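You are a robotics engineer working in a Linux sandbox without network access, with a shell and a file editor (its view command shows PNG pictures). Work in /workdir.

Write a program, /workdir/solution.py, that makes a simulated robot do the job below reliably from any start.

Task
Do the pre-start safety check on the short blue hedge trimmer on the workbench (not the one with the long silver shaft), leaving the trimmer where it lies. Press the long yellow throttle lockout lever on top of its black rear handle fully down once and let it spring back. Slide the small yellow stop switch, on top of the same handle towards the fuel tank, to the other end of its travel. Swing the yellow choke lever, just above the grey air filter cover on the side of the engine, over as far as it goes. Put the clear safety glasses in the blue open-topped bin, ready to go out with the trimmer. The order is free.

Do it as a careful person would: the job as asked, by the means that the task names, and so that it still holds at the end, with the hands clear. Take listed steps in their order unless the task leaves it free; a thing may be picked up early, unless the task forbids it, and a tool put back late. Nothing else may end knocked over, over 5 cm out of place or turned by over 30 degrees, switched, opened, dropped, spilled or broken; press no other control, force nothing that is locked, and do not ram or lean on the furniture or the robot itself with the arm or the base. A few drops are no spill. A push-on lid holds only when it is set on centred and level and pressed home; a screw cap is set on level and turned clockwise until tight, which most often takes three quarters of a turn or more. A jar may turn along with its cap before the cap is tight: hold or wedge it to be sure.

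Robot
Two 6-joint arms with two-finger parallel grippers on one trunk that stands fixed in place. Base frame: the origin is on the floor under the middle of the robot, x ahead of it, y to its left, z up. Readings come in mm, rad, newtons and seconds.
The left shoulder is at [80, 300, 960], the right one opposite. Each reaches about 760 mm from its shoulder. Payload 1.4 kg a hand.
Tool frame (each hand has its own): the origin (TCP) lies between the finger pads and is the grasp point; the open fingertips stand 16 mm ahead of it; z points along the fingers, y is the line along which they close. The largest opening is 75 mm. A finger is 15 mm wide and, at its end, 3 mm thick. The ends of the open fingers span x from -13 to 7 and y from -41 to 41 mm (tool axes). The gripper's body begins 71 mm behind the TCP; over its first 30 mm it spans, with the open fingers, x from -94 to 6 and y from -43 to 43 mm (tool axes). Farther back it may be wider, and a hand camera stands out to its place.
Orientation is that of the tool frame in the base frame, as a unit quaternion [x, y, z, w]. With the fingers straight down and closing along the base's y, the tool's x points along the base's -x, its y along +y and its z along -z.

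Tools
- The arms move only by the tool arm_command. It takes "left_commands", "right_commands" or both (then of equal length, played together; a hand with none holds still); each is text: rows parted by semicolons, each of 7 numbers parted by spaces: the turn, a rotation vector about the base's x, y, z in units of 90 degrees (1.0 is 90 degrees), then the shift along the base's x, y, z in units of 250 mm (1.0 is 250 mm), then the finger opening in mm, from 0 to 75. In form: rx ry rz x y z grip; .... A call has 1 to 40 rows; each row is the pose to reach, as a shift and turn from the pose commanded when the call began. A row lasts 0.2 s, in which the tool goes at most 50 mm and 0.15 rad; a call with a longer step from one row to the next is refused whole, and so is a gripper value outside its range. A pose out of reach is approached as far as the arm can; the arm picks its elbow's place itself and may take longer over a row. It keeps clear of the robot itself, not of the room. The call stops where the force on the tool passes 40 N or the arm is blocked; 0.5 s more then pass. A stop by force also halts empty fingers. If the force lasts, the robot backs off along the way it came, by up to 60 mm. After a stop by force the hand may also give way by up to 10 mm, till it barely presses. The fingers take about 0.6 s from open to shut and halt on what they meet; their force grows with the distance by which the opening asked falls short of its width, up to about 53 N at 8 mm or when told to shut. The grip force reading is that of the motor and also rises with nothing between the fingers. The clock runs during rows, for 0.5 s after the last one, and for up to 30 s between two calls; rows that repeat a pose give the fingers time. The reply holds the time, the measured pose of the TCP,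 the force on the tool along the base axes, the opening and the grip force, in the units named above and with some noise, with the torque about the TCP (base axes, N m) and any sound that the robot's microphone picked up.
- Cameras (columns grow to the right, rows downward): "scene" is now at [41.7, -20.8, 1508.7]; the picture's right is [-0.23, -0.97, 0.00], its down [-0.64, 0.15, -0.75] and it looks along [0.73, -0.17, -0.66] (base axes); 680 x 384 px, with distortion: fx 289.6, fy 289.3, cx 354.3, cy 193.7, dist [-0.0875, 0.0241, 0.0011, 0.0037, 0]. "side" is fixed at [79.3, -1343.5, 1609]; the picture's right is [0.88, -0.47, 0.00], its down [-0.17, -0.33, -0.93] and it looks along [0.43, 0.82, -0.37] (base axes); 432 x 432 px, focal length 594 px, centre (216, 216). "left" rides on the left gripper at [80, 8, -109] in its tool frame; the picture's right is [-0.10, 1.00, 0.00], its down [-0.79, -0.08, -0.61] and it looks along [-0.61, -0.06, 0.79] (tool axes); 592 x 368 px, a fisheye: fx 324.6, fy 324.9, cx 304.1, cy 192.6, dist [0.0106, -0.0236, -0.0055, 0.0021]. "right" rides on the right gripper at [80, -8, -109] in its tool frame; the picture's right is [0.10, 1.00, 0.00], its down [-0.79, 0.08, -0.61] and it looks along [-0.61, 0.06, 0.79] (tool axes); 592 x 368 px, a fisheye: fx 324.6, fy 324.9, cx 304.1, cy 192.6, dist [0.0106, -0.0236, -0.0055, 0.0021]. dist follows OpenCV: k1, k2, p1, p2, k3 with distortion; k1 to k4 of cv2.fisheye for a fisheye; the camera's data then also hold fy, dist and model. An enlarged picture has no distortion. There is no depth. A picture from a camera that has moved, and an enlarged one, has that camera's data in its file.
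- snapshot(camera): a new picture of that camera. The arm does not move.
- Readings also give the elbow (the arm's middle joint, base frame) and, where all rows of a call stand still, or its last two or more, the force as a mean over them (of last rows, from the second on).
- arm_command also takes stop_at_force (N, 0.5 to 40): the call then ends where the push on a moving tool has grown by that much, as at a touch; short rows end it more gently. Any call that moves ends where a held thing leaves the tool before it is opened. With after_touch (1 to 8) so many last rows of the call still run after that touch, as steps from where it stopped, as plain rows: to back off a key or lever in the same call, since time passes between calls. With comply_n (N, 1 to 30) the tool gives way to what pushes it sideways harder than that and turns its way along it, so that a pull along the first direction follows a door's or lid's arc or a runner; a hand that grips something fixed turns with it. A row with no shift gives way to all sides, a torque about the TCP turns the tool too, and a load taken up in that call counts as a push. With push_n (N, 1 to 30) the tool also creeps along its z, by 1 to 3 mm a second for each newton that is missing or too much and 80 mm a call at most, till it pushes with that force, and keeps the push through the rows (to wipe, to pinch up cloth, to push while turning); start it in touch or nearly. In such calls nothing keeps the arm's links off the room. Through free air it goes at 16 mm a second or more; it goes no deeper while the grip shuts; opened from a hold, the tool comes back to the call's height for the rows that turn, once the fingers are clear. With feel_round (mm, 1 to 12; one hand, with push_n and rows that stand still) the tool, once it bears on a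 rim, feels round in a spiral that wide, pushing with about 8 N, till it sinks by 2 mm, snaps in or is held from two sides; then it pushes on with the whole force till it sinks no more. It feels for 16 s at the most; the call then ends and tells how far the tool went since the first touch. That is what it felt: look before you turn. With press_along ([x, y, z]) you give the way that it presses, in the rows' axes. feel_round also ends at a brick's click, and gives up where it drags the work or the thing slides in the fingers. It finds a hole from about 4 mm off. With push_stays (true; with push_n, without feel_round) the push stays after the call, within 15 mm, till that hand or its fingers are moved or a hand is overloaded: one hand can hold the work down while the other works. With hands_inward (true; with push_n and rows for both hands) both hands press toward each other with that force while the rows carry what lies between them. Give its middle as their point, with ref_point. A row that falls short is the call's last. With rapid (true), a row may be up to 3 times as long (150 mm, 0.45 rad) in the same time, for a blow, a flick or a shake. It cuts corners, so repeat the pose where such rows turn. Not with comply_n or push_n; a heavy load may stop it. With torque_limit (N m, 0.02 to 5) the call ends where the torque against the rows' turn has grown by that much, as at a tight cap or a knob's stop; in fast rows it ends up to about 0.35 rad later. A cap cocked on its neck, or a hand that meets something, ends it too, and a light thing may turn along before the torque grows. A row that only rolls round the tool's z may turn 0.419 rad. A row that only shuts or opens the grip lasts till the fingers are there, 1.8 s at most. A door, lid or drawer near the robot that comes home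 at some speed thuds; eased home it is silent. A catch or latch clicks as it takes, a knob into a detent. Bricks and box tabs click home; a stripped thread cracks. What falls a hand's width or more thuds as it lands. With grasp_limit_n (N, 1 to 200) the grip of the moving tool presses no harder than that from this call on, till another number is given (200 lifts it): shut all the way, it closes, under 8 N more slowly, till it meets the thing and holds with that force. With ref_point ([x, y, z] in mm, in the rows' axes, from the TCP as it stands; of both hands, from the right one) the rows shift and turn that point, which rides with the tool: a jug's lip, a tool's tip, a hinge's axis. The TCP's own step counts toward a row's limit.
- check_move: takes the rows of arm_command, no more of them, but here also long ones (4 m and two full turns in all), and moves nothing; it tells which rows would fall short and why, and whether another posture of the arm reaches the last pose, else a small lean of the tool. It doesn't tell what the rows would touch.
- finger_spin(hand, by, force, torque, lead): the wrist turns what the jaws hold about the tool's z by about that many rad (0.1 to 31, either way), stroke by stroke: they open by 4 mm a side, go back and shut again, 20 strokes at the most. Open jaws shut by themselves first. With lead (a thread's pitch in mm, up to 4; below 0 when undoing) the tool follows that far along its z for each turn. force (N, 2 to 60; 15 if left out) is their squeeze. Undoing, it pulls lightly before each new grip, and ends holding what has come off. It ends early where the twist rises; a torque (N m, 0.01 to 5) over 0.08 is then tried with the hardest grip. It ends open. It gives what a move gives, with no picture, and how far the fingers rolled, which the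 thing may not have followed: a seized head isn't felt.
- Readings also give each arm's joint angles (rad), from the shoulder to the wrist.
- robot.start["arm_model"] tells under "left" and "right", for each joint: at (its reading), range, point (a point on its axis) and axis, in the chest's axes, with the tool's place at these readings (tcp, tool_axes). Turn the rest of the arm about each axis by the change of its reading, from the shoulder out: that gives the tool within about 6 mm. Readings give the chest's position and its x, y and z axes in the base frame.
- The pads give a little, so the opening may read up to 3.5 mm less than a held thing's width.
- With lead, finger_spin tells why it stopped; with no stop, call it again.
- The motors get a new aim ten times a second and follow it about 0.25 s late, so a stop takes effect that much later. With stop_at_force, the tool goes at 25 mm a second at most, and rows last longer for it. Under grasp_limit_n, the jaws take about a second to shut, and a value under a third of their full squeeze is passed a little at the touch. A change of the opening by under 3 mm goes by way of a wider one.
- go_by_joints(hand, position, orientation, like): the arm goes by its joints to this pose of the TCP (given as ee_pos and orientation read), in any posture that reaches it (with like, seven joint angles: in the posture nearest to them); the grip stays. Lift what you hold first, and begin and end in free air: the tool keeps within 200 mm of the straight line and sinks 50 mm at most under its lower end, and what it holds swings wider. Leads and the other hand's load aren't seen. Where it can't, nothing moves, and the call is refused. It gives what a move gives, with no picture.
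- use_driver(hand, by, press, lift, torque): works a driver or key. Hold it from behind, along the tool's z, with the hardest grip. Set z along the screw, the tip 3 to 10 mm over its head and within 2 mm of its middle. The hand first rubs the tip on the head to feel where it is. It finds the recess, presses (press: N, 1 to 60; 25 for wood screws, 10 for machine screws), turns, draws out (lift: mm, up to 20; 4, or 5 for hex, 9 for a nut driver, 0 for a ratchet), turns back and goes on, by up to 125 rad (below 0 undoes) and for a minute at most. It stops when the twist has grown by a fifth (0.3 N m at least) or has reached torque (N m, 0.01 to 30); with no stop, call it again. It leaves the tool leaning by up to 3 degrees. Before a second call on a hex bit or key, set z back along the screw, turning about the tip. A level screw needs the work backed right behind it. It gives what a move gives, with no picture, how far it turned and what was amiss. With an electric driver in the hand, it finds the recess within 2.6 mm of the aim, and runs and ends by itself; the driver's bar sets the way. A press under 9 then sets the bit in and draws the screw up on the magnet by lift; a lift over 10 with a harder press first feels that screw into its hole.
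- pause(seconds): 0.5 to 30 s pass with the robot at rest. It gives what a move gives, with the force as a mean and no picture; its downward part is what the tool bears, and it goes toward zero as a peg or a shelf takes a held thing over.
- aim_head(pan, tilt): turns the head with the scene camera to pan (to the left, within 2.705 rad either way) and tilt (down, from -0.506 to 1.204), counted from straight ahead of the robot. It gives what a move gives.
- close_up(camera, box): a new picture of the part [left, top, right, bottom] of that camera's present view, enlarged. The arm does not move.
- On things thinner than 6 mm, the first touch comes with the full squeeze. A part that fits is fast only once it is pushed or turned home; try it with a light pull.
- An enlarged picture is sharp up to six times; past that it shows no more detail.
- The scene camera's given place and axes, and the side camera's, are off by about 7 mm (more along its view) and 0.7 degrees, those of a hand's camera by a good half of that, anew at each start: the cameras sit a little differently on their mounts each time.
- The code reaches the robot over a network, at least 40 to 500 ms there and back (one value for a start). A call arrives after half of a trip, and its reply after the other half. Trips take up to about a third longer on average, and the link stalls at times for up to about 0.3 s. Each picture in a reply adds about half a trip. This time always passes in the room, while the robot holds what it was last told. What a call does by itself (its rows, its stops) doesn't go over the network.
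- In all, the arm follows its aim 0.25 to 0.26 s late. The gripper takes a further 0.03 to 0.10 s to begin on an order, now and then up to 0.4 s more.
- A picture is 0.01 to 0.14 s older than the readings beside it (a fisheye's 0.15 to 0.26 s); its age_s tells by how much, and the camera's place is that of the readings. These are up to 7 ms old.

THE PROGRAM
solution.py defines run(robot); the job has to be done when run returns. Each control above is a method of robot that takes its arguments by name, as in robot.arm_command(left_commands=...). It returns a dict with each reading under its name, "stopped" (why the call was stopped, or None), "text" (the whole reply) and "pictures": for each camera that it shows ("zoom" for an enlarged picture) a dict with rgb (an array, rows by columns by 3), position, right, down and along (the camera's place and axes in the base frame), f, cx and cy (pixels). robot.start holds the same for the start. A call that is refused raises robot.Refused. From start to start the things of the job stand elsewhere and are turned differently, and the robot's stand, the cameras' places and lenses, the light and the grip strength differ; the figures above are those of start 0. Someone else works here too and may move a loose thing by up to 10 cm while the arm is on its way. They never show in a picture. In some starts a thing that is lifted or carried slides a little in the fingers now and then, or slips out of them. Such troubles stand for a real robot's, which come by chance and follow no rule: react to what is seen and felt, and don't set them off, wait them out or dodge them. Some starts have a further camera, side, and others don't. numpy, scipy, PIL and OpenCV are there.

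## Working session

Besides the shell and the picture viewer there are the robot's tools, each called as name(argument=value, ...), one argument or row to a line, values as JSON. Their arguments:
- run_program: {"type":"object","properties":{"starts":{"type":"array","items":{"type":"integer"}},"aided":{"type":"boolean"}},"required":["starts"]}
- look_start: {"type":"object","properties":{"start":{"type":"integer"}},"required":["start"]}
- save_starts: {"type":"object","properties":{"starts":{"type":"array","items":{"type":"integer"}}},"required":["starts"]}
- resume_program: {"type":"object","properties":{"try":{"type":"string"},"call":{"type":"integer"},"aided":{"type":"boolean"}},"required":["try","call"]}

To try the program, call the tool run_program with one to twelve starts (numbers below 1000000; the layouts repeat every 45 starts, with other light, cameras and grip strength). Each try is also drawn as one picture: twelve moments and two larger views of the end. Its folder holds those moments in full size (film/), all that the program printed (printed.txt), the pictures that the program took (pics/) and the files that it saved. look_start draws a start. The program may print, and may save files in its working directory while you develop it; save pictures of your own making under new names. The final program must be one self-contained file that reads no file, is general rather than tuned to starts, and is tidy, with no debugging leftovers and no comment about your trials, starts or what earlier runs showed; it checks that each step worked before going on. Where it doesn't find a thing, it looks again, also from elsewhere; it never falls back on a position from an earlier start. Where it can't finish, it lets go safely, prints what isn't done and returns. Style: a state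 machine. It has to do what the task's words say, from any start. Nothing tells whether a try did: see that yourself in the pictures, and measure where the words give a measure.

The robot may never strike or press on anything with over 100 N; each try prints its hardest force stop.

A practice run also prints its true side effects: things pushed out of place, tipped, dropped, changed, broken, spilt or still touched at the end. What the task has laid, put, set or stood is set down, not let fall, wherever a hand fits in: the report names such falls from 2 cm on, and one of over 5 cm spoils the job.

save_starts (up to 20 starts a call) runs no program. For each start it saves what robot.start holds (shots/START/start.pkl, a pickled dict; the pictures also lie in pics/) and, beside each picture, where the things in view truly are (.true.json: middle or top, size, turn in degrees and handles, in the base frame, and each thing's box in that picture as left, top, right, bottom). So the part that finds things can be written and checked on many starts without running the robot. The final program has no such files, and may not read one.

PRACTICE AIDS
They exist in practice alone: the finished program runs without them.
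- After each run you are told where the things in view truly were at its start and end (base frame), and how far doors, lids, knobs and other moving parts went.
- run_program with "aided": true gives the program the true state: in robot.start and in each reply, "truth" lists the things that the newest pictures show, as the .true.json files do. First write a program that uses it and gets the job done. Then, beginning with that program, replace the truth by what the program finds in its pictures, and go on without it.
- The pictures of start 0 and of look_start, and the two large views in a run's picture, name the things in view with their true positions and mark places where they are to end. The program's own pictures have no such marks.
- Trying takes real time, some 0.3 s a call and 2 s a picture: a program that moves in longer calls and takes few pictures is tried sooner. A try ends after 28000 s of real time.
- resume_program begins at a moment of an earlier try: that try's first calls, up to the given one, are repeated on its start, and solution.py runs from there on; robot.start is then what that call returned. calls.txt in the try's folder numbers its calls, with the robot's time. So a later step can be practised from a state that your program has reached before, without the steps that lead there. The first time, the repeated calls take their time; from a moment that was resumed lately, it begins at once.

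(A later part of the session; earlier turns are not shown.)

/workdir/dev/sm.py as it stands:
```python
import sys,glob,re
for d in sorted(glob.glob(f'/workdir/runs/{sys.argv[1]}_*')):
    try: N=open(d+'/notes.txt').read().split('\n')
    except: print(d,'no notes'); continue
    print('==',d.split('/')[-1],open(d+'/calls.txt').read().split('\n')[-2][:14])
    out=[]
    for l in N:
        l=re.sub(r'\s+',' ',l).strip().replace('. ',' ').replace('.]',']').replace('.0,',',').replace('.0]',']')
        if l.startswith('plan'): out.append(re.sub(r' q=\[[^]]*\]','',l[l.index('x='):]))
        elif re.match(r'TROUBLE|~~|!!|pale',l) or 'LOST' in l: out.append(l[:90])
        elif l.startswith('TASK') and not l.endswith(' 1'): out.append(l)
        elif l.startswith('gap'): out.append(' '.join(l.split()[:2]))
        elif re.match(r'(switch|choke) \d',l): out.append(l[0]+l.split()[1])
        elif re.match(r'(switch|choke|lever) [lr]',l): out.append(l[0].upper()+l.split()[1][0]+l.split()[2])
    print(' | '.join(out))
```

run_program(
  starts=[227,230,232,237,238,239,240,241,242,243,244,245],
)

```text
start 227: the program ran to its end; ended at 158 s after 118 calls; force stops 0; side effects: none; picture: runs/042_start227/film.png
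truly, at the start (base frame, mm): short hedge trimmer throttle lockout lever middle [690.0, 310.0, 1046.0], turned to -0.0 degrees (shut 0.0, open 9.0); short hedge trimmer stop switch middle [690.0, 251.0, 1065.0], slid to -0.0 (shut 0.0, open 11.0); short hedge trimmer choke lever middle [628.0, 39.0, 1065.0], turned to 0.0 degrees (shut 0.0, open 45.0); safety glasses middle [541.0, -123.0, 941.0], turned 93.0 degrees; parts bin middle [599.0, -405.0, 982.0], turned -40.0 degrees; safety glasses left temple middle [510.0, -130.0, 947.0], turned to -0.0 degrees (shut 0.0, open 88.0); safety glasses right temple middle [517.0, -120.0, 947.0], turned to -0.0 degrees (shut 0.0, open 88.0); short hedge trimmer throttle trigger middle [690.0, 272.0, 1012.0], turned to -0.0 degrees (shut 0.0, open 22.0); short hedge trimmer primer bulb middle [632.0, 98.0, 995.0], slid to -0.0 (shut 0.0, open 6.0); short hedge trimmer filter cover knob middle [586.0, 45.0, 1023.0], turned to 0.0 degrees (shut 0.0, open 90.0); short hedge trimmer air filter cover middle [601.0, 45.0, 1024.0], turned to 0.0 degrees (shut 0.0, open 100.0); short hedge trimmer fuel cap middle [690.0, 170.0, 1062.0], turned -90.0 degrees; short hedge trimmer starter handle middle [645.0, 135.0, 1123.0], slid to -0.0 (shut 0.0, open 450.0); short hedge trimmer middle [692.0, 126.0, 1024.0], turned -90.0 degrees; short hedge trimmer spark plug boot middle [655.0, -30.0, 1036.0], turned to -0.0 degrees (shut 0.0, open 38.0)
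truly, at the end (base frame, mm): short hedge trimmer throttle lockout lever middle [690.0, 310.0, 1046.0], turned to -0.0 degrees (shut 0.0, open 9.0); short hedge trimmer stop switch middle [690.0, 240.0, 1067.0], slid to 11.0 (shut 0.0, open 11.0); short hedge trimmer choke lever middle [620.0, 46.0, 1065.0], turned to 45.0 degrees (shut 0.0, open 45.0); safety glasses middle [596.0, -402.0, 945.0], turned 68.0 degrees; parts bin middle [599.0, -405.0, 982.0], turned -39.0 degrees
truly, parts that move: short hedge trimmer throttle lockout lever turns from 0 (shut) to 9 (open) degrees: -0 at the start, -0 to 9 on the way, -0 at the end; short hedge trimmer stop switch slides from 0 (shut) to 11 (open) mm: -0 at the start, -0 to 11 on the way, 11 at the end; short hedge trimmer choke lever turns from 0 (shut) to 45 (open) degrees: 0 at the start, 0 to 45 on the way, 45 at the end; safety glasses left temple turns from 0 (shut) to 88 (open) degrees: -0 at the start, -0 to 5.6 on the way, 5.2 at the end; safety glasses right temple turns from 0 (shut) to 88 (open) degrees: -0 at the start, -0 to 2.3 on the way, 1.6 at the end; short hedge trimmer throttle trigger turns from 0 (shut) to 22 (open) degrees: -0 at the start, -0 to -0 on the way, -0 at the end; short hedge trimmer primer bulb slides from 0 (shut) to 6 (open) mm: -0 at the start, -0 to -0 on the way, -0 at the end; short hedge trimmer filter cover knob turns from 0 (shut) to 90 (open) degrees: 0 at the start, 0 to 0 on the way, 0 at the end
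The whole job is done.

start 230: the program ran to its end; ended at 164 s after 116 calls; force stops 0; side effects: none; picture: runs/042_start230/film.png
truly, at the start (base frame, mm): short hedge trimmer throttle lockout lever middle [590.0, 172.0, 1046.0], turned to -0.0 degrees (shut 0.0, open 9.0); short hedge trimmer stop switch middle [590.0, 113.0, 1065.0], slid to -0.0 (shut 0.0, open 11.0); short hedge trimmer choke lever middle [528.0, -99.0, 1065.0], turned to 0.0 degrees (shut 0.0, open 45.0); safety glasses middle [410.0, -226.0, 941.0], turned -67.0 degrees; parts bin middle [545.0, -572.0, 982.0], turned -12.0 degrees; safety glasses right temple middle [433.0, -221.0, 947.0], turned to -0.0 degrees (shut 0.0, open 88.0); safety glasses left temple middle [436.0, -210.0, 947.0], turned to -0.0 degrees (shut 0.0, open 88.0); short hedge trimmer throttle trigger middle [590.0, 134.0, 1012.0], turned to -0.0 degrees (shut 0.0, open 22.0); short hedge trimmer spark plug boot middle [555.0, -168.0, 1036.0], turned to -0.0 degrees (shut 0.0, open 38.0); short hedge trimmer filter cover knob middle [486.0, -93.0, 1023.0], turned to 0.0 degrees (shut 0.0, open 90.0); short hedge trimmer air filter cover middle [501.0, -93.0, 1024.0], turned to 0.0 degrees (shut 0.0, open 100.0); short hedge trimmer primer bulb middle [532.0, -40.0, 995.0], slid to -0.0 (shut 0.0, open 6.0); short hedge trimmer fuel cap middle [590.0, 32.0, 1062.0], turned -90.0 degrees; short hedge trimmer middle [592.0, -12.0, 1024.0], turned -90.0 degrees
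truly, at the end (base frame, mm): short hedge trimmer throttle lockout lever middle [590.0, 172.0, 1046.0], turned to -0.0 degrees (shut 0.0, open 9.0); short hedge trimmer stop switch middle [590.0, 102.0, 1067.0], slid to 11.0 (shut 0.0, open 11.0); short hedge trimmer choke lever middle [520.0, -92.0, 1065.0], turned to 45.0 degrees (shut 0.0, open 45.0); safety glasses middle [550.0, -565.0, 945.0], turned -57.0 degrees; parts bin middle [545.0, -572.0, 982.0], turned -12.0 degrees
truly, parts that move: short hedge trimmer throttle lockout lever turns from 0 (shut) to 9 (open) degrees: -0 at the start, -0 to 9 on the way, -0 at the end; short hedge trimmer stop switch slides from 0 (shut) to 11 (open) mm: -0 at the start, -0 to 11 on the way, 11 at the end; short hedge trimmer choke lever turns from 0 (shut) to 45 (open) degrees: 0 at the start, 0 to 45 on the way, 45 at the end; safety glasses right temple turns from 0 (shut) to 88 (open) degrees: -0 at the start, -0 to 0.3 on the way, -0 at the end; safety glasses left temple turns from 0 (shut) to 88 (open) degrees: -0 at the start, -0 to -0 on the way, 0 at the end; short hedge trimmer throttle trigger turns from 0 (shut) to 22 (open) degrees: -0 at the start, -0 to -0 on the way, -0 at the end; short hedge trimmer spark plug boot turns from 0 (shut) to 38 (open) degrees: -0 at the start, -0 to -0 on the way, -0 at the end; short hedge trimmer filter cover knob turns from 0 (shut) to 90 (open) degrees: 0 at the start, 0 to 0 on the way, 0 at the end
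The whole job is done.

start 232: the program ran to its end; ended at 189 s after 115 calls; force stops 0; side effects: none; picture: runs/042_start232/film.png
truly, at the start (base frame, mm): short hedge trimmer throttle lockout lever middle [740.0, 209.0, 1046.0], turned to -0.0 degrees (shut 0.0, open 9.0); short hedge trimmer stop switch middle [740.0, 150.0, 1065.0], slid to -0.0 (shut 0.0, open 11.0); short hedge trimmer choke lever middle [678.0, -62.0, 1065.0], turned to 0.0 degrees (shut 0.0, open 45.0); safety glasses middle [588.0, -116.0, 941.0], turned 86.0 degrees; parts bin middle [626.0, -400.0, 982.0], turned -49.0 degrees; safety glasses left temple middle [557.0, -118.0, 947.0], turned to -0.0 degrees (shut 0.0, open 88.0); safety glasses right temple middle [564.0, -110.0, 947.0], turned to -0.0 degrees (shut 0.0, open 88.0); short hedge trimmer filter cover knob middle [636.0, -56.0, 1023.0], turned to 0.0 degrees (shut 0.0, open 90.0); short hedge trimmer air filter cover middle [651.0, -56.0, 1024.0], turned to 0.0 degrees (shut 0.0, open 100.0); short hedge trimmer spark plug boot middle [705.0, -131.0, 1036.0], turned to -0.0 degrees (shut 0.0, open 38.0); short hedge trimmer throttle trigger middle [740.0, 171.0, 1012.0], turned to -0.0 degrees (shut 0.0, open 22.0); short hedge trimmer primer bulb middle [682.0, -3.0, 995.0], slid to -0.0 (shut 0.0, open 6.0); short hedge trimmer fuel cap middle [740.0, 69.0, 1062.0], turned -90.0 degrees
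truly, at the end (base frame, mm): short hedge trimmer throttle lockout lever middle [740.0, 209.0, 1046.0], turned to -0.0 degrees (shut 0.0, open 9.0); short hedge trimmer stop switch middle [740.0, 139.0, 1067.0], slid to 11.0 (shut 0.0, open 11.0); short hedge trimmer choke lever middle [670.0, -55.0, 1065.0], turned to 45.0 degrees (shut 0.0, open 45.0); safety glasses middle [630.0, -423.0, 945.0], turned 43.0 degrees; parts bin middle [626.0, -400.0, 982.0], turned -49.0 degrees
truly, parts that move: short hedge trimmer throttle lockout lever turns from 0 (shut) to 9 (open) degrees: -0 at the start, -0 to 9 on the way, -0 at the end; short hedge trimmer stop switch slides from 0 (shut) to 11 (open) mm: -0 at the start, -0 to 11 on the way, 11 at the end; short hedge trimmer choke lever turns from 0 (shut) to 45 (open) degrees: 0 at the start, 0 to 45 on the way, 45 at the end; safety glasses left temple turns from 0 (shut) to 88 (open) degrees: -0 at the start, -0 to 0.3 on the way, 0.2 at the end; safety glasses right temple turns from 0 (shut) to 88 (open) degrees: -0 at the start, -0 to 0.3 on the way, -0 at the end; short hedge trimmer filter cover knob turns from 0 (shut) to 90 (open) degrees: 0 at the start, 0 to 0 on the way, 0 at the end; short hedge trimmer air filter cover turns from 0 (shut) to 100 (open) degrees: 0 at the start, 0 to 0.5 on the way, 0.5 at the end; short hedge trimmer spark plug boot turns from 0 (shut) to 38 (open) degrees: -0 at the start, -0 to -0 on the way, -0 at the end
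The whole job is done.

start 237: the program ran to its end; ended at 177 s after 125 calls; force stops 0; side effects: none; picture: runs/042_start237/film.png
truly, at the start (base frame, mm): short hedge trimmer throttle lockout lever middle [640.0, 139.0, 1046.0], turned to -0.0 degrees (shut 0.0, open 9.0); short hedge trimmer stop switch middle [640.0, 80.0, 1065.0], slid to -0.0 (shut 0.0, open 11.0); short hedge trimmer choke lever middle [578.0, -132.0, 1065.0], turned to 0.0 degrees (shut 0.0, open 45.0); safety glasses middle [502.0, -357.0, 941.0], turned 174.0 degrees; parts bin middle [548.0, -526.0, 982.0], turned 180.0 degrees; safety glasses right temple middle [495.0, -380.0, 947.0], turned to -0.0 degrees (shut 0.0, open 88.0); safety glasses left temple middle [503.0, -388.0, 947.0], turned to -0.0 degrees (shut 0.0, open 88.0); short hedge trimmer filter cover knob middle [536.0, -126.0, 1023.0], turned to 0.0 degrees (shut 0.0, open 90.0); short hedge trimmer air filter cover middle [551.0, -126.0, 1024.0], turned to 0.0 degrees (shut 0.0, open 100.0); short hedge trimmer spark plug boot middle [605.0, -201.0, 1036.0], turned to -0.0 degrees (shut 0.0, open 38.0); short hedge trimmer primer bulb middle [582.0, -73.0, 995.0], slid to -0.0 (shut 0.0, open 6.0); short hedge trimmer throttle trigger middle [640.0, 101.0, 1012.0], turned to -0.0 degrees (shut 0.0, open 22.0); short hedge trimmer middle [642.0, -45.0, 1024.0], turned -90.0 degrees
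truly, at the end (base frame, mm): short hedge trimmer throttle lockout lever middle [640.0, 139.0, 1046.0], turned to -0.0 degrees (shut 0.0, open 9.0); short hedge trimmer stop switch middle [640.0, 69.0, 1067.0], slid to 11.0 (shut 0.0, open 11.0); short hedge trimmer choke lever middle [570.0, -125.0, 1065.0], turned to 45.0 degrees (shut 0.0, open 45.0); safety glasses middle [549.0, -512.0, 945.0], turned 90.0 degrees; parts bin middle [548.0, -526.0, 982.0], turned 180.0 degrees; safety glasses left temple middle [518.0, -517.0, 951.0], turned to 0.4 degrees (shut 0.0, open 88.0); safety glasses right temple middle [525.0, -508.0, 951.0], turned to 0.2 degrees (shut 0.0, open 88.0)
truly, parts that move: short hedge trimmer throttle lockout lever turns from 0 (shut) to 9 (open) degrees: -0 at the start, -0 to 8.9 on the way, -0 at the end; short hedge trimmer stop switch slides from 0 (shut) to 11 (open) mm: -0 at the start, -0 to 11 on the way, 11 at the end; short hedge trimmer choke lever turns from 0 (shut) to 45 (open) degrees: 0 at the start, 0 to 45 on the way, 45 at the end; safety glasses right temple turns from 0 (shut) to 88 (open) degrees: -0 at the start, -0 to 0.6 on the way, 0.2 at the end; safety glasses left temple turns from 0 (shut) to 88 (open) degrees: -0 at the start, -0 to 0.5 on the way, 0.4 at the end; short hedge trimmer filter cover knob turns from 0 (shut) to 90 (open) degrees: 0 at the start, 0 to 0 on the way, 0 at the end; short hedge trimmer air filter cover turns from 0 (shut) to 100 (open) degrees: 0 at the start, 0 to 0 on the way, 0 at the end; short hedge trimmer spark plug boot turns from 0 (shut) to 38 (open) degrees: -0 at the start, -0 to -0 on the way, -0 at the end
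The whole job is done.

start 238: the program ran to its end; ended at 164 s after 117 calls; force stops 0; side effects: none; picture: runs/042_start238/film.png
truly, at the start (base frame, mm): short hedge trimmer throttle lockout lever middle [690.0, 293.0, 1046.0], turned to -0.0 degrees (shut 0.0, open 9.0); short hedge trimmer stop switch middle [690.0, 234.0, 1065.0], slid to -0.0 (shut 0.0, open 11.0); short hedge trimmer choke lever middle [628.0, 22.0, 1065.0], turned to 0.0 degrees (shut 0.0, open 45.0); safety glasses middle [561.0, -157.0, 941.0], turned -90.0 degrees; parts bin middle [598.0, -358.0, 982.0], turned 114.0 degrees; safety glasses right temple middle [585.0, -161.0, 947.0], turned to -0.0 degrees (shut 0.0, open 88.0); short hedge trimmer throttle trigger middle [690.0, 255.0, 1012.0], turned to -0.0 degrees (shut 0.0, open 22.0); safety glasses left temple middle [592.0, -152.0, 947.0], turned to -0.0 degrees (shut 0.0, open 88.0); short hedge trimmer primer bulb middle [632.0, 81.0, 995.0], slid to -0.0 (shut 0.0, open 6.0); short hedge trimmer filter cover knob middle [586.0, 28.0, 1023.0], turned to 0.0 degrees (shut 0.0, open 90.0); short hedge trimmer air filter cover middle [601.0, 28.0, 1024.0], turned to 0.0 degrees (shut 0.0, open 100.0); short hedge trimmer fuel cap middle [690.0, 153.0, 1062.0], turned -90.0 degrees; short hedge trimmer starter handle middle [645.0, 118.0, 1123.0], slid to -0.0 (shut 0.0, open 450.0); short hedge trimmer middle [692.0, 109.0, 1024.0], turned -90.0 degrees
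truly, at the end (base frame, mm): short hedge trimmer throttle lockout lever middle [690.0, 293.0, 1046.0], turned to -0.0 degrees (shut 0.0, open 9.0); short hedge trimmer stop switch middle [690.0, 223.0, 1067.0], slid to 11.0 (shut 0.0, open 11.0); short hedge trimmer choke lever middle [620.0, 29.0, 1065.0], turned to 45.0 degrees (shut 0.0, open 45.0); safety glasses middle [594.0, -369.0, 945.0], turned -155.0 degrees; parts bin middle [598.0, -358.0, 982.0], turned 114.0 degrees
truly, parts that move: short hedge trimmer throttle lockout lever turns from 0 (shut) to 9 (open) degrees: -0 at the start, -0 to 9 on the way, -0 at the end; short hedge trimmer stop switch slides from 0 (shut) to 11 (open) mm: -0 at the start, -0 to 11 on the way, 11 at the end; short hedge trimmer choke lever turns from 0 (shut) to 45 (open) degrees: 0 at the start, 0 to 45 on the way, 45 at the end; safety glasses right temple turns from 0 (shut) to 88 (open) degrees: -0 at the start, -0 to 0.2 on the way, 0 at the end; short hedge trimmer throttle trigger turns from 0 (shut) to 22 (open) degrees: -0 at the start, -0 to -0 on the way, -0 at the end; safety glasses left temple turns from 0 (shut) to 88 (open) degrees: -0 at the start, -0 to 0.1 on the way, 0 at the end; short hedge trimmer primer bulb slides from 0 (shut) to 6 (open) mm: -0 at the start, -0 to -0 on the way, -0 at the end; short hedge trimmer filter cover knob turns from 0 (shut) to 90 (open) degrees: 0 at the start, 0 to 0 on the way, 0 at the end
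The whole job is done.

start 239: the program ran to its end; ended at 156 s after 115 calls; force stops 0; side effects: none; picture: runs/042_start239/film.png
truly, at the start (base frame, mm): short hedge trimmer throttle lockout lever middle [590.0, 164.0, 1046.0], turned to -0.0 degrees (shut 0.0, open 9.0); short hedge trimmer stop switch middle [590.0, 105.0, 1065.0], slid to -0.0 (shut 0.0, open 11.0); short hedge trimmer choke lever middle [528.0, -107.0, 1065.0], turned to 0.0 degrees (shut 0.0, open 45.0); safety glasses middle [389.0, -211.0, 941.0], turned -91.0 degrees; parts bin middle [489.0, -496.0, 982.0], turned -113.0 degrees; safety glasses right temple middle [413.0, -216.0, 947.0], turned to 0.0 degrees (shut 0.0, open 88.0); safety glasses left temple middle [420.0, -207.0, 947.0], turned to 0.0 degrees (shut 0.0, open 88.0); short hedge trimmer throttle trigger middle [590.0, 126.0, 1012.0], turned to -0.0 degrees (shut 0.0, open 22.0); short hedge trimmer fuel cap middle [590.0, 24.0, 1062.0], turned -90.0 degrees; short hedge trimmer starter handle middle [545.0, -11.0, 1123.0], slid to -0.0 (shut 0.0, open 450.0); short hedge trimmer primer bulb middle [532.0, -48.0, 995.0], slid to -0.0 (shut 0.0, open 6.0); short hedge trimmer spark plug boot middle [555.0, -176.0, 1036.0], turned to -0.0 degrees (shut 0.0, open 38.0); short hedge trimmer filter cover knob middle [486.0, -101.0, 1023.0], turned to 0.0 degrees (shut 0.0, open 90.0); short hedge trimmer air filter cover middle [501.0, -101.0, 1024.0], turned to 0.0 degrees (shut 0.0, open 100.0)
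truly, at the end (base frame, mm): short hedge trimmer throttle lockout lever middle [590.0, 164.0, 1046.0], turned to -0.0 degrees (shut 0.0, open 9.0); short hedge trimmer stop switch middle [590.0, 94.0, 1067.0], slid to 11.0 (shut 0.0, open 11.0); short hedge trimmer choke lever middle [520.0, -100.0, 1065.0], turned to 45.0 degrees (shut 0.0, open 45.0); safety glasses middle [461.0, -484.0, 945.0], turned -176.0 degrees; parts bin middle [489.0, -496.0, 982.0], turned -113.0 degrees; safety glasses right temple middle [458.0, -508.0, 951.0], turned to -0.0 degrees (shut 0.0, open 88.0); safety glasses left temple middle [467.0, -515.0, 951.0], turned to -0.0 degrees (shut 0.0, open 88.0)
truly, parts that move: short hedge trimmer throttle lockout lever turns from 0 (shut) to 9 (open) degrees: -0 at the start, -0 to 9 on the way, -0 at the end; short hedge trimmer stop switch slides from 0 (shut) to 11 (open) mm: -0 at the start, -0 to 11 on the way, 11 at the end; short hedge trimmer choke lever turns from 0 (shut) to 45 (open) degrees: 0 at the start, 0 to 45 on the way, 45 at the end; safety glasses right temple turns from 0 (shut) to 88 (open) degrees: 0 at the start, 0 to 0.2 on the way, -0 at the end; safety glasses left temple turns from 0 (shut) to 88 (open) degrees: 0 at the start, 0 to 0.3 on the way, -0 at the end; short hedge trimmer throttle trigger turns from 0 (shut) to 22 (open) degrees: -0 at the start, -0 to -0 on the way, -0 at the end; short hedge trimmer starter handle slides from 0 (shut) to 450 (open) mm: -0 at the start, -0 to -0 on the way, -0 at the end; short hedge trimmer primer bulb slides from 0 (shut) to 6 (open) mm: -0 at the start, -0 to -0 on the way, -0 at the end
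The whole job is done.

start 240: the program ran to its end; ended at 164 s after 116 calls; force stops 0; side effects: none; picture: runs/042_start240/film.png
truly, at the start (base frame, mm): short hedge trimmer throttle lockout lever middle [679.0, -438.0, 1046.0], turned to -0.0 degrees (shut 0.0, open 9.0); short hedge trimmer stop switch middle [637.0, -480.0, 1065.0], slid to -0.0 (shut 0.0, open 11.0); short hedge trimmer choke lever middle [444.0, -586.0, 1065.0], turned to 0.0 degrees (shut 0.0, open 45.0); safety glasses middle [300.0, -580.0, 941.0], turned 23.0 degrees; parts bin middle [167.0, -877.0, 982.0], turned 112.0 degrees; safety glasses left temple middle [284.0, -553.0, 947.0], turned to -0.0 degrees (shut 0.0, open 88.0); short hedge trimmer filter cover knob middle [418.0, -552.0, 1023.0], turned to 0.0 degrees (shut 0.0, open 90.0); short hedge trimmer air filter cover middle [429.0, -563.0, 1024.0], turned to 0.0 degrees (shut 0.0, open 100.0); short hedge trimmer primer bulb middle [488.0, -547.0, 995.0], slid to -0.0 (shut 0.0, open 6.0); short hedge trimmer middle [550.0, -570.0, 1024.0], turned -135.0 degrees; short hedge trimmer starter handle middle [524.0, -531.0, 1123.0], slid to -0.0 (shut 0.0, open 450.0); short hedge trimmer spark plug boot middle [414.0, -654.0, 1036.0], turned to -0.0 degrees (shut 0.0, open 38.0); short hedge trimmer throttle trigger middle [652.0, -465.0, 1012.0], turned to -0.0 degrees (shut 0.0, open 22.0); short hedge trimmer fuel cap middle [580.0, -537.0, 1062.0], turned -135.0 degrees
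truly, at the end (base frame, mm): short hedge trimmer throttle lockout lever middle [679.0, -438.0, 1046.0], turned to -0.0 degrees (shut 0.0, open 9.0); short hedge trimmer stop switch middle [629.0, -488.0, 1067.0], slid to 11.0 (shut 0.0, open 11.0); short hedge trimmer choke lever middle [443.0, -575.0, 1065.0], turned to 45.0 degrees (shut 0.0, open 45.0); safety glasses middle [139.0, -881.0, 945.0], turned -106.0 degrees; parts bin middle [167.0, -877.0, 982.0], turned 112.0 degrees; short hedge trimmer filter cover knob middle [418.0, -552.0, 1023.0], turned to 0.0 degrees (shut 0.0, open 90.0); short hedge trimmer air filter cover middle [428.0, -562.0, 1024.0], turned to 0.5 degrees (shut 0.0, open 100.0); short hedge trimmer starter handle middle [524.0, -531.0, 1123.0], slid to -0.0 (shut 0.0, open 450.0); short hedge trimmer primer bulb middle [488.0, -547.0, 995.0], slid to -0.0 (shut 0.0, open 6.0)
truly, parts that move: short hedge trimmer throttle lockout lever turns from 0 (shut) to 9 (open) degrees: -0 at the start, -0 to 9 on the way, -0 at the end; short hedge trimmer stop switch slides from 0 (shut) to 11 (open) mm: -0 at the start, -0 to 11 on the way, 11 at the end; short hedge trimmer choke lever turns from 0 (shut) to 45 (open) degrees: 0 at the start, 0 to 45 on the way, 45 at the end; safety glasses left temple turns from 0 (shut) to 88 (open) degrees: -0 at the start, -0 to 2.3 on the way, -0 at the end; short hedge trimmer filter cover knob turns from 0 (shut) to 90 (open) degrees: 0 at the start, 0 to 0 on the way, 0 at the end; short hedge trimmer air filter cover turns from 0 (shut) to 100 (open) degrees: 0 at the start, 0 to 0.5 on the way, 0.5 at the end; short hedge trimmer primer bulb slides from 0 (shut) to 6 (open) mm: -0 at the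 start, -0 to -0 on the way, -0 at the end; short hedge trimmer starter handle slides from 0 (shut) to 450 (open) mm: -0 at the start, -0 to -0 on the way, -0 at the end
The whole job is done.

start 241: the program ran to its end; ended at 184 s after 117 calls; force stops 0; side effects: none; picture: runs/042_start241/film.png
truly, at the start (base frame, mm): short hedge trimmer throttle lockout lever middle [540.0, 234.0, 1046.0], turned to -0.0 degrees (shut 0.0, open 9.0); short hedge trimmer stop switch middle [540.0, 175.0, 1065.0], slid to -0.0 (shut 0.0, open 11.0); short hedge trimmer choke lever middle [478.0, -37.0, 1065.0], turned to 0.0 degrees (shut 0.0, open 45.0); safety glasses middle [411.0, -216.0, 941.0], turned -90.0 degrees; parts bin middle [533.0, -445.0, 982.0], turned -116.0 degrees; short hedge trimmer throttle trigger middle [540.0, 196.0, 1012.0], turned to -0.0 degrees (shut 0.0, open 22.0); short hedge trimmer fuel cap middle [540.0, 94.0, 1062.0], turned -90.0 degrees; short hedge trimmer starter handle middle [495.0, 59.0, 1123.0], slid to -0.0 (shut 0.0, open 450.0); safety glasses right temple middle [435.0, -220.0, 947.0], turned to -0.0 degrees (shut 0.0, open 88.0); short hedge trimmer primer bulb middle [482.0, 22.0, 995.0], slid to -0.0 (shut 0.0, open 6.0); safety glasses left temple middle [442.0, -211.0, 947.0], turned to -0.0 degrees (shut 0.0, open 88.0); short hedge trimmer filter cover knob middle [436.0, -31.0, 1023.0], turned to 0.0 degrees (shut 0.0, open 90.0); short hedge trimmer air filter cover middle [451.0, -31.0, 1024.0], turned to 0.0 degrees (shut 0.0, open 100.0); short hedge trimmer middle [542.0, 50.0, 1024.0], turned -90.0 degrees; short hedge trimmer spark plug boot middle [505.0, -106.0, 1036.0],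 turned to -0.0 degrees (shut 0.0, open 38.0)
truly, at the end (base frame, mm): short hedge trimmer throttle lockout lever middle [540.0, 234.0, 1046.0], turned to -0.0 degrees (shut 0.0, open 9.0); short hedge trimmer stop switch middle [540.0, 164.0, 1067.0], slid to 11.0 (shut 0.0, open 11.0); short hedge trimmer choke lever middle [470.0, -30.0, 1065.0], turned to 45.0 degrees (shut 0.0, open 45.0); safety glasses middle [510.0, -425.0, 945.0], turned -42.0 degrees; parts bin middle [533.0, -445.0, 982.0], turned -116.0 degrees
truly, parts that move: short hedge trimmer throttle lockout lever turns from 0 (shut) to 9 (open) degrees: -0 at the start, -0 to 9 on the way, -0 at the end; short hedge trimmer stop switch slides from 0 (shut) to 11 (open) mm: -0 at the start, -0 to 11 on the way, 11 at the end; short hedge trimmer choke lever turns from 0 (shut) to 45 (open) degrees: 0 at the start, 0 to 45 on the way, 45 at the end; short hedge trimmer throttle trigger turns from 0 (shut) to 22 (open) degrees: -0 at the start, -0 to -0 on the way, -0 at the end; short hedge trimmer starter handle slides from 0 (shut) to 450 (open) mm: -0 at the start, -0 to -0 on the way, -0 at the end; safety glasses right temple turns from 0 (shut) to 88 (open) degrees: -0 at the start, -0 to -0 on the way, -0 at the end; short hedge trimmer primer bulb slides from 0 (shut) to 6 (open) mm: -0 at the start, -0 to -0 on the way, -0 at the end; safety glasses left temple turns from 0 (shut) to 88 (open) degrees: -0 at the start, -0 to -0 on the way, -0 at the end
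The whole job is done.

start 242: the program ran to its end; ended at 168 s after 112 calls; force stops 0; side effects: none; picture: runs/042_start242/film.png
truly, at the start (base frame, mm): short hedge trimmer throttle lockout lever middle [590.0, 246.0, 1046.0], turned to -0.0 degrees (shut 0.0, open 9.0); short hedge trimmer stop switch middle [590.0, 187.0, 1065.0], slid to -0.0 (shut 0.0, open 11.0); short hedge trimmer choke lever middle [528.0, -25.0, 1065.0], turned to 0.0 degrees (shut 0.0, open 45.0); safety glasses middle [431.0, -154.0, 941.0], turned 89.0 degrees; parts bin middle [542.0, -413.0, 982.0], turned -99.0 degrees; safety glasses left temple middle [400.0, -158.0, 947.0], turned to -0.0 degrees (shut 0.0, open 88.0); safety glasses right temple middle [407.0, -149.0, 947.0], turned to -0.0 degrees (shut 0.0, open 88.0); short hedge trimmer throttle trigger middle [590.0, 208.0, 1012.0], turned to -0.0 degrees (shut 0.0, open 22.0); short hedge trimmer primer bulb middle [532.0, 34.0, 995.0], slid to -0.0 (shut 0.0, open 6.0); short hedge trimmer fuel cap middle [590.0, 106.0, 1062.0], turned -90.0 degrees; short hedge trimmer filter cover knob middle [486.0, -19.0, 1023.0], turned to 0.0 degrees (shut 0.0, open 90.0); short hedge trimmer air filter cover middle [501.0, -19.0, 1024.0], turned to 0.0 degrees (shut 0.0, open 100.0); short hedge trimmer starter handle middle [545.0, 71.0, 1123.0], slid to -0.0 (shut 0.0, open 450.0); short hedge trimmer spark plug boot middle [555.0, -94.0, 1036.0], turned to -0.0 degrees (shut 0.0, open 38.0); short hedge trimmer middle [592.0, 62.0, 1024.0], turned -90.0 degrees
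truly, at the end (base frame, mm): short hedge trimmer throttle lockout lever middle [590.0, 246.0, 1046.0], turned to -0.0 degrees (shut 0.0, open 9.0); short hedge trimmer stop switch middle [590.0, 176.0, 1067.0], slid to 11.0 (shut 0.0, open 11.0); short hedge trimmer choke lever middle [520.0, -18.0, 1065.0], turned to 45.0 degrees (shut 0.0, open 45.0); safety glasses middle [551.0, -423.0, 945.0], turned 9.0 degrees; parts bin middle [542.0, -413.0, 982.0], turned -99.0 degrees
truly, parts that move: short hedge trimmer throttle lockout lever turns from 0 (shut) to 9 (open) degrees: -0 at the start, -0 to 9 on the way, -0 at the end; short hedge trimmer stop switch slides from 0 (shut) to 11 (open) mm: -0 at the start, -0 to 11 on the way, 11 at the end; short hedge trimmer choke lever turns from 0 (shut) to 45 (open) degrees: 0 at the start, 0 to 45 on the way, 45 at the end; safety glasses left temple turns from 0 (shut) to 88 (open) degrees: -0 at the start, -0 to 0.2 on the way, -0 at the end; safety glasses right temple turns from 0 (shut) to 88 (open) degrees: -0 at the start, -0 to 0.1 on the way, -0 at the end; short hedge trimmer throttle trigger turns from 0 (shut) to 22 (open) degrees: -0 at the start, -0 to -0 on the way, -0 at the end; short hedge trimmer primer bulb slides from 0 (shut) to 6 (open) mm: -0 at the start, -0 to -0 on the way, -0 at the end; short hedge trimmer filter cover knob turns from 0 (shut) to 90 (open) degrees: 0 at the start, 0 to 0 on the way, 0 at the end
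The whole job is done.

start 243: the program ran to its end; ended at 198 s after 124 calls; force stops 0; side effects: none; picture: runs/042_start243/film.png
truly, at the start (base frame, mm): short hedge trimmer throttle lockout lever middle [627.0, 520.0, 1046.0], turned to -0.0 degrees (shut 0.0, open 9.0); short hedge trimmer stop switch middle [627.0, 461.0, 1065.0], slid to -0.0 (shut 0.0, open 11.0); short hedge trimmer choke lever middle [565.0, 249.0, 1065.0], turned to 0.0 degrees (shut 0.0, open 45.0); safety glasses middle [498.0, 70.0, 941.0], turned -90.0 degrees; parts bin middle [638.0, -194.0, 982.0], turned -146.0 degrees; short hedge trimmer filter cover knob middle [523.0, 255.0, 1023.0], turned to 0.0 degrees (shut 0.0, open 90.0); short hedge trimmer air filter cover middle [538.0, 255.0, 1024.0], turned to 0.0 degrees (shut 0.0, open 100.0); safety glasses left temple middle [529.0, 75.0, 947.0], turned to -0.0 degrees (shut 0.0, open 88.0); safety glasses right temple middle [522.0, 66.0, 947.0], turned to -0.0 degrees (shut 0.0, open 88.0); short hedge trimmer spark plug boot middle [592.0, 180.0, 1036.0], turned to -0.0 degrees (shut 0.0, open 38.0); short hedge trimmer middle [629.0, 336.0, 1024.0], turned -90.0 degrees; short hedge trimmer starter handle middle [582.0, 345.0, 1123.0], slid to -0.0 (shut 0.0, open 450.0); short hedge trimmer fuel cap middle [627.0, 380.0, 1062.0], turned -90.0 degrees; short hedge trimmer throttle trigger middle [627.0, 482.0, 1012.0], turned to -0.0 degrees (shut 0.0, open 22.0)
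truly, at the end (base frame, mm): short hedge trimmer throttle lockout lever middle [627.0, 520.0, 1046.0], turned to -0.0 degrees (shut 0.0, open 9.0); short hedge trimmer stop switch middle [627.0, 450.0, 1067.0], slid to 11.0 (shut 0.0, open 11.0); short hedge trimmer choke lever middle [557.0, 256.0, 1065.0], turned to 45.0 degrees (shut 0.0, open 45.0); safety glasses middle [640.0, -168.0, 945.0], turned 147.0 degrees; parts bin middle [638.0, -194.0, 982.0], turned -146.0 degrees
truly, parts that move: short hedge trimmer throttle lockout lever turns from 0 (shut) to 9 (open) degrees: -0 at the start, -0 to 8.9 on the way, -0 at the end; short hedge trimmer stop switch slides from 0 (shut) to 11 (open) mm: -0 at the start, -0 to 11 on the way, 11 at the end; short hedge trimmer choke lever turns from 0 (shut) to 45 (open) degrees: 0 at the start, 0 to 45 on the way, 45 at the end; short hedge trimmer filter cover knob turns from 0 (shut) to 90 (open) degrees: 0 at the start, 0 to 0 on the way, 0 at the end; short hedge trimmer air filter cover turns from 0 (shut) to 100 (open) degrees: 0 at the start, 0 to 0 on the way, 0 at the end; safety glasses left temple turns from 0 (shut) to 88 (open) degrees: -0 at the start, -0 to 0.4 on the way, -0 at the end; safety glasses right temple turns from 0 (shut) to 88 (open) degrees: -0 at the start, -0 to 0.3 on the way, -0 at the end; short hedge trimmer spark plug boot turns from 0 (shut) to 38 (open) degrees: -0 at the start, -0 to -0 on the way, -0 at the end
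The whole job is done.

start 244: the program ran to its end; ended at 165 s after 107 calls; force stops 0; side effects: none; picture: runs/042_start244/film.png
truly, at the start (base frame, mm): short hedge trimmer throttle lockout lever middle [540.0, 270.0, 1046.0], turned to -0.0 degrees (shut 0.0, open 9.0); short hedge trimmer stop switch middle [540.0, 211.0, 1065.0], slid to -0.0 (shut 0.0, open 11.0); short hedge trimmer choke lever middle [478.0, -1.0, 1065.0], turned to 0.0 degrees (shut 0.0, open 45.0); safety glasses middle [384.0, -192.0, 941.0], turned 83.0 degrees; parts bin middle [554.0, -453.0, 982.0], turned 168.0 degrees; short hedge trimmer throttle trigger middle [540.0, 232.0, 1012.0], turned to -0.0 degrees (shut 0.0, open 22.0); short hedge trimmer fuel cap middle [540.0, 130.0, 1062.0], turned -90.0 degrees; short hedge trimmer starter handle middle [495.0, 95.0, 1123.0], slid to -0.0 (shut 0.0, open 450.0); short hedge trimmer primer bulb middle [482.0, 58.0, 995.0], slid to -0.0 (shut 0.0, open 6.0); safety glasses left temple middle [353.0, -193.0, 947.0], turned to -0.0 degrees (shut 0.0, open 88.0); short hedge trimmer filter cover knob middle [436.0, 5.0, 1023.0], turned to 0.0 degrees (shut 0.0, open 90.0); short hedge trimmer air filter cover middle [451.0, 5.0, 1024.0], turned to 0.0 degrees (shut 0.0, open 100.0); safety glasses right temple middle [361.0, -185.0, 947.0], turned to -0.0 degrees (shut 0.0, open 88.0); short hedge trimmer middle [542.0, 86.0, 1024.0], turned -90.0 degrees; short hedge trimmer spark plug boot middle [505.0, -70.0, 1036.0], turned to -0.0 degrees (shut 0.0, open 38.0)
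truly, at the end (base frame, mm): short hedge trimmer throttle lockout lever middle [540.0, 270.0, 1046.0], turned to -0.0 degrees (shut 0.0, open 9.0); short hedge trimmer stop switch middle [540.0, 200.0, 1067.0], slid to 11.0 (shut 0.0, open 11.0); short hedge trimmer choke lever middle [470.0, 6.0, 1065.0], turned to 45.0 degrees (shut 0.0, open 45.0); safety glasses middle [580.0, -425.0, 945.0], turned 41.0 degrees; parts bin middle [554.0, -453.0, 982.0], turned 168.0 degrees
truly, parts that move: short hedge trimmer throttle lockout lever turns from 0 (shut) to 9 (open) degrees: -0 at the start, -0 to 9 on the way, -0 at the end; short hedge trimmer stop switch slides from 0 (shut) to 11 (open) mm: -0 at the start, -0 to 11 on the way, 11 at the end; short hedge trimmer choke lever turns from 0 (shut) to 45 (open) degrees: 0 at the start, 0 to 45 on the way, 45 at the end; short hedge trimmer throttle trigger turns from 0 (shut) to 22 (open) degrees: -0 at the start, -0 to -0 on the way, -0 at the end; short hedge trimmer starter handle slides from 0 (shut) to 450 (open) mm: -0 at the start, -0 to -0 on the way, -0 at the end; short hedge trimmer primer bulb slides from 0 (shut) to 6 (open) mm: -0 at the start, -0 to -0 on the way, -0 at the end; safety glasses left temple turns from 0 (shut) to 88 (open) degrees: -0 at the start, -0 to 0.5 on the way, 0.3 at the end; short hedge trimmer filter cover knob turns from 0 (shut) to 90 (open) degrees: 0 at the start, 0 to 0 on the way, 0 at the end
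The whole job is done.

start 245: the program ran to its end; ended at 162 s after 113 calls; force stops 0; side effects: none; picture: runs/042_start245/film.png
truly, at the start (base frame, mm): short hedge trimmer throttle lockout lever middle [590.0, 177.0, 1046.0], turned to -0.0 degrees (shut 0.0, open 9.0); short hedge trimmer stop switch middle [590.0, 118.0, 1065.0], slid to -0.0 (shut 0.0, open 11.0); short hedge trimmer choke lever middle [528.0, -94.0, 1065.0], turned to 0.0 degrees (shut 0.0, open 45.0); safety glasses middle [418.0, -156.0, 941.0], turned -69.0 degrees; parts bin middle [545.0, -547.0, 982.0], turned 158.0 degrees; safety glasses right temple middle [442.0, -152.0, 947.0], turned to -0.0 degrees (shut 0.0, open 88.0); safety glasses left temple middle [445.0, -142.0, 947.0], turned to -0.0 degrees (shut 0.0, open 88.0); short hedge trimmer filter cover knob middle [486.0, -88.0, 1023.0], turned to 0.0 degrees (shut 0.0, open 90.0); short hedge trimmer air filter cover middle [501.0, -88.0, 1024.0], turned to 0.0 degrees (shut 0.0, open 100.0); short hedge trimmer spark plug boot middle [555.0, -163.0, 1036.0], turned to -0.0 degrees (shut 0.0, open 38.0); short hedge trimmer throttle trigger middle [590.0, 139.0, 1012.0], turned to -0.0 degrees (shut 0.0, open 22.0); short hedge trimmer primer bulb middle [532.0, -35.0, 995.0], slid to -0.0 (shut 0.0, open 6.0); short hedge trimmer middle [592.0, -7.0, 1024.0], turned -90.0 degrees; short hedge trimmer fuel cap middle [590.0, 37.0, 1062.0], turned -90.0 degrees
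truly, at the end (base frame, mm): short hedge trimmer throttle lockout lever middle [590.0, 177.0, 1046.0], turned to -0.0 degrees (shut 0.0, open 9.0); short hedge trimmer stop switch middle [590.0, 107.0, 1067.0], slid to 11.0 (shut 0.0, open 11.0); short hedge trimmer choke lever middle [520.0, -87.0, 1065.0], turned to 45.0 degrees (shut 0.0, open 45.0); safety glasses middle [566.0, -524.0, 945.0], turned 96.0 degrees; parts bin middle [545.0, -547.0, 982.0], turned 158.0 degrees; safety glasses left temple middle [536.0, -532.0, 951.0], turned to 0.0 degrees (shut 0.0, open 88.0); safety glasses right temple middle [542.0, -523.0, 951.0], turned to -0.0 degrees (shut 0.0, open 88.0)
truly, parts that move: short hedge trimmer throttle lockout lever turns from 0 (shut) to 9 (open) degrees: -0 at the start, -0 to 9 on the way, -0 at the end; short hedge trimmer stop switch slides from 0 (shut) to 11 (open) mm: -0 at the start, -0 to 11 on the way, 11 at the end; short hedge trimmer choke lever turns from 0 (shut) to 45 (open) degrees: 0 at the start, 0 to 45 on the way, 45 at the end; safety glasses right temple turns from 0 (shut) to 88 (open) degrees: -0 at the start, -0 to 0.2 on the way, -0 at the end; safety glasses left temple turns from 0 (shut) to 88 (open) degrees: -0 at the start, -0 to 0.6 on the way, 0 at the end; short hedge trimmer filter cover knob turns from 0 (shut) to 90 (open) degrees: 0 at the start, 0 to 0 on the way, 0 at the end; short hedge trimmer air filter cover turns from 0 (shut) to 100 (open) degrees: 0 at the start, 0 to 0 on the way, 0 at the end; short hedge trimmer spark plug boot turns from 0 (shut) to 38 (open) degrees: -0 at the start, -0 to -0 on the way, -0 at the end
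The whole job is done.
```

```bash
cd /workdir/dev; python3 sm.py 042; for s in 232 240 243; do echo == $s; sed -n '/TASK choke/,$p' ../runs/042_start$s/notes.txt | sed 's/  */ /g' | cut -c1-110| tr '\n' '|'; echo; done; grep -l 'air filter cover turns from 0 (shut) to 100 (open) degrees: 0 at the start, 0 to 0\.[1-9]' -r ../runs/*/*.txt ../runs/*/*.json 2>/dev/null | head -30; ls ../runs/042_start232
```

```text
== 042_start227 118 157.6 s cl
s0.02 | c0.00 | x=-41 dip=64 fwd=-21 lean=10 -> fall=-1 low=2 tilt=10 roll=-8 clear=15 | gap 4.6 | gap 0.0 | pale 1359 1.0 | Ll0 | gap 35.4 | Sl0 | gap 18.3 | s1.05 | Cl0 | s1.00 | c1.02
== 042_start230 116 163.7 s cl
s0.00 | c0.02 | x=37 dip=74 fwd=28 lean=10 -> fall=14 low=1 tilt=22 roll=-9 clear=7 | gap 3.2 | gap 0.1 | pale 1008 0.69 | Lr0 | gap 35.7 | Sr0 | gap 18.8 | s0.97 | Cr0 | s0.95 | c1.00
== 042_start232 115 188.6 s cl
s0.00 | c0.00 | x=-30 dip=61 fwd=-16 lean=20 -> fall=-1 low=2 tilt=11 roll=-10 clear=14 | gap 3.8 | gap 0.2 | pale 1534 1.0 | Ll0 | gap 35.2 | Sl0 | gap 18.3 | s1.10 | Cr0 | s0.97 | c1.02
== 042_start237 125 176.4 s cl
s0.07 | c0.02 | x=18 dip=49 fwd=-5 lean=0 -> fall=-0 low=2 tilt=6 roll=6 clear=15 | gap 4.4 | gap 0.0 | pale 867 0.86 | Lr0 | gap 35.3 | Sr0 | gap 18.7 | s1.02 | Cr0 | s0.92 | c0.95
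== 042_start238 117 164.2 s cl
s0.05 | c0.00 | x=23 dip=90 fwd=-20 lean=20 -> fall=13 low=1 tilt=21 roll=-4 clear=3 | gap 4.5 | gap 0.2 | pale 984 0.86 | Ll0 | gap 35.5 | Sl0 | gap 18.4 | s1.10 | Cl0 | s1.07 | c1.00
== 042_start239 115 156.3 s cl
s0.05 | c0.00 | x=-18 dip=54 fwd=17 lean=0 -> fall=-0 low=2 tilt=9 roll=8 clear=11 | gap 3.9 | gap 0.1 | pale 1344 0.86 | Lr0 | gap 34.6 | Sr0 | gap 18.5 | s1.00 | Cr0 | s1.05 | c1.02
== 042_start240 116 163.6 s cl
s0.00 | c0.02 | x=25 dip=79 fwd=21 lean=20 -> fall=24 low=2 tilt=36 roll=-10 clear=5 | gap 9.9 | gap 0.0 | pale 710 0.77 | Lr0 | gap 34.9 | Sr0 | gap 18.5 | s1.02 | Cr0 | s1.00 | c1.00
== 042_start241 117 183.5 s cl
s0.12 | c0.02 | x=27 dip=67 fwd=22 lean=10 -> fall=-1 low=2 tilt=8 roll=-8 clear=15 | gap 4.5 | gap 0.1 | pale 1167 1.0 | Lr0 | gap 34.7 | Sl0 | gap 18.2 | s1.02 | Cl0 | s1.12 | c0.97
== 042_start242 112 168.1 s cl
s0.07 | c0.07 | x=-49 dip=61 fwd=-23 lean=10 -> fall=-1 low=2 tilt=7 roll=-6 clear=17 | gap 3.7 | gap 0.1 | pale 846 0.69 | Ll0 | gap 35.1 | Sl0 | gap 18.5 | s0.97 | Cl0 | s1.07 | c1.00
== 042_start243 124 197.8 s cl
s0.00 | c0.00 | x=-0 dip=48 fwd=6 lean=10 -> fall=-0 low=2 tilt=10 roll=10 clear=11 | gap 3.9 | gap 0.0 | pale 984 0.83 | Ll0 | gap 35.7 | Sl0 | gap 18.5 | s1.05 | Cl0 | s0.97 | c1.00
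== 042_start244 107 165.2 s cl
s0.00 | c0.00 | x=-49 dip=57 fwd=-20 lean=10 -> fall=9 low=1 tilt=15 roll=1 clear=7 | gap 4.1 | gap 0.0 | pale 1121 0.8 | Ll0 | gap 35.0 | Sl0 | gap 18.2 | s1.07 | Cl0 | s0.97 | c1.00
== 042_start245 113 161.7 s cl
s0.00 | c0.07 | x=-18 dip=49 fwd=17 lean=10 -> fall=-0 low=2 tilt=9 roll=9 clear=10 | gap 4.4 | L12 b 0.64/0.82 LOST j=15/5 tip=[ -4 -19 209] gap=4 | gap 0.0 | pale 1074 0.8 | Lr0 | gap 35.4 | Sr0 | gap 18.1 | s1.00 | Cr0 | s0.97 | c1.00
== 232
TASK choke 1|choke right 0 12| travel left 26 [ 94. 47. 396.]| travel right 23 [209. 85. 114.]| L34 t 81/90 j=11/6 tip=[-218 -149 222] gap=75| travel right 5 [ 95. 49. 191.]| L35 t 58/65 j=7/1 tip=[-144 -114 181] gap=75| L36 t 57/66 j=4/0 tip=[-103 -109 154] gap=75| L37 t 54/62 j=1/0 tip=[ -83 -111 146] gap=75| L38 t 56/60 j=0/0 tip=[ -82 -110 146] gap=75| L39 t 50/56 j=1/0 tip=[ -68 -109 144] gap=75| push [ -65. -139. 142.] [-10. -8. -3.]| push [ -66. -139. 142.] [-7. -7. -3.]| push [ -68. -139. 142.] [ 6. -0. -0.]| push [ -72. -138. 143.] [12. 3. 4.]| push [ -76. -137. 143.] [6. 0. 1.]| push [ -83. -134. 148.] [ 6. -0. 0.]| push [ -84. -133. 145.] [6. 1. 3.]| push [ -86. -131. 145.] [ 3. -2. 0.]| push [ -92. -125. 145.] [5. 2. 2.]| push [ -92. -124. 145.] [-4. -4. 0.]| travel right 28 [109. 68. 195.]| L40 t 116/122 [729 70 934] -0| switch 0.97 -22 -9 9 27 46 57 46| choke 1.02 311 349 395 444 497 529 489|
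== 240
TASK choke 1|choke right 0 13| travel right 12 [128. 43. 302.]| L34 t 100/109 j=20/2 tip=[-210 -116 208] gap=75| travel right 5 [111. 49. 262.]| L35 t 64/68 j=6/1 tip=[-130 -110 173] gap=75| L36 t 60/69 j=2/0 tip=[-100 -106 155] gap=75| L37 t 65/72 j=1/0 tip=[ -86 -109 146] gap=75| L38 t 58/63 j=1/0 tip=[ -68 -111 146] gap=75| L39 t 58/62 j=1/0 tip=[ -66 -110 146] gap=75| err [-1. -0.2 -1.6]| err [-0.3 0. 1. ]| L40 t 50/55 j=0/0 tip=[ -67 -110 143] gap=75| push [ -67. -140. 141.] [-10. 0. -4.]| push [ -68. -139. 141.] [-6. -2. -3.]| push [ -69. -139. 142.] [-0. -5. -0.]| push [ -76. -135. 143.] [ 0. -4. 1.]| push [ -78. -135. 143.] [-3. -4. -2.]| push [ -80. -133. 145.] [-1. -4. 0.]| push [ -84. -129. 144.] [-1. -4. 2.]| push [ -86. -126. 144.] [ 2. -5. 3.]| push [ -87. -125. 144.] [ 3. -5. 3.]| push [ -92. -121. 144.] [ 2. -6. 4.]| travel right 12 [ 70. 55. 295.]| L41 t 118/124 [ 585 -541 932] -45| switch 1.00 -21 -3 22 48 74 91 69| choke 1.00 310 347 397 441 488 527 484|
== 243
TASK choke 1|choke left 0 13| travel left 13 [130. 47. 435.]| L35 t 118/126 j=21/5 tip=[-246 -91 204] gap=75| travel left 5 [119. 49. 348.]| L36 t 71/74 j=12/0 tip=[-127 -107 172] gap=75| L37 t 66/72 j=3/1 tip=[ -99 -109 154] gap=75| L38 t 65/74 j=2/0 tip=[ -84 -108 148] gap=75| L39 t 64/73 j=0/0 tip=[ -84 -110 148] gap=75| err [ 0.8 1.5 -0.6]| err [ 1.1 -0.4 0.7]| L40 t 60/66 j=0/0 tip=[ -85 -109 146] gap=75| L41 t 56/60 j=2/0 tip=[ -68 -110 145] gap=75| push [ -68. -141. 145.] [ 5. -5. -1.]| push [ -69. -141. 145.] [-1. -4. -3.]| push [ -69. -141. 145.] [ 7. -6. 1.]| push [ -75. -138. 145.] [ 3. -5. 2.]| push [ -77. -136. 145.] [ 5. -6. 2.]| push [ -81. -135. 143.] [ 2. -6. 1.]| push [ -83. -132. 142.] [-2. -4. -2.]| push [ -86. -128. 145.] [-2. -2. -1.]| push [ -89. -125. 145.] [ 1. -3.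 2.]| push [ -91. -122. 144.] [ 3. -4. 2.]| travel left 16 [133. 69. 361.]| L42 t 92/96 [612 364 922] 0| switch 0.97 -8 8 27 48 67 75 63| choke 1.00 270 311 358 410 459 492 434|
calls.txt
film
film.png
log0.pkl
log1.pkl
notes.txt
pics
printed.txt
solution.py
```

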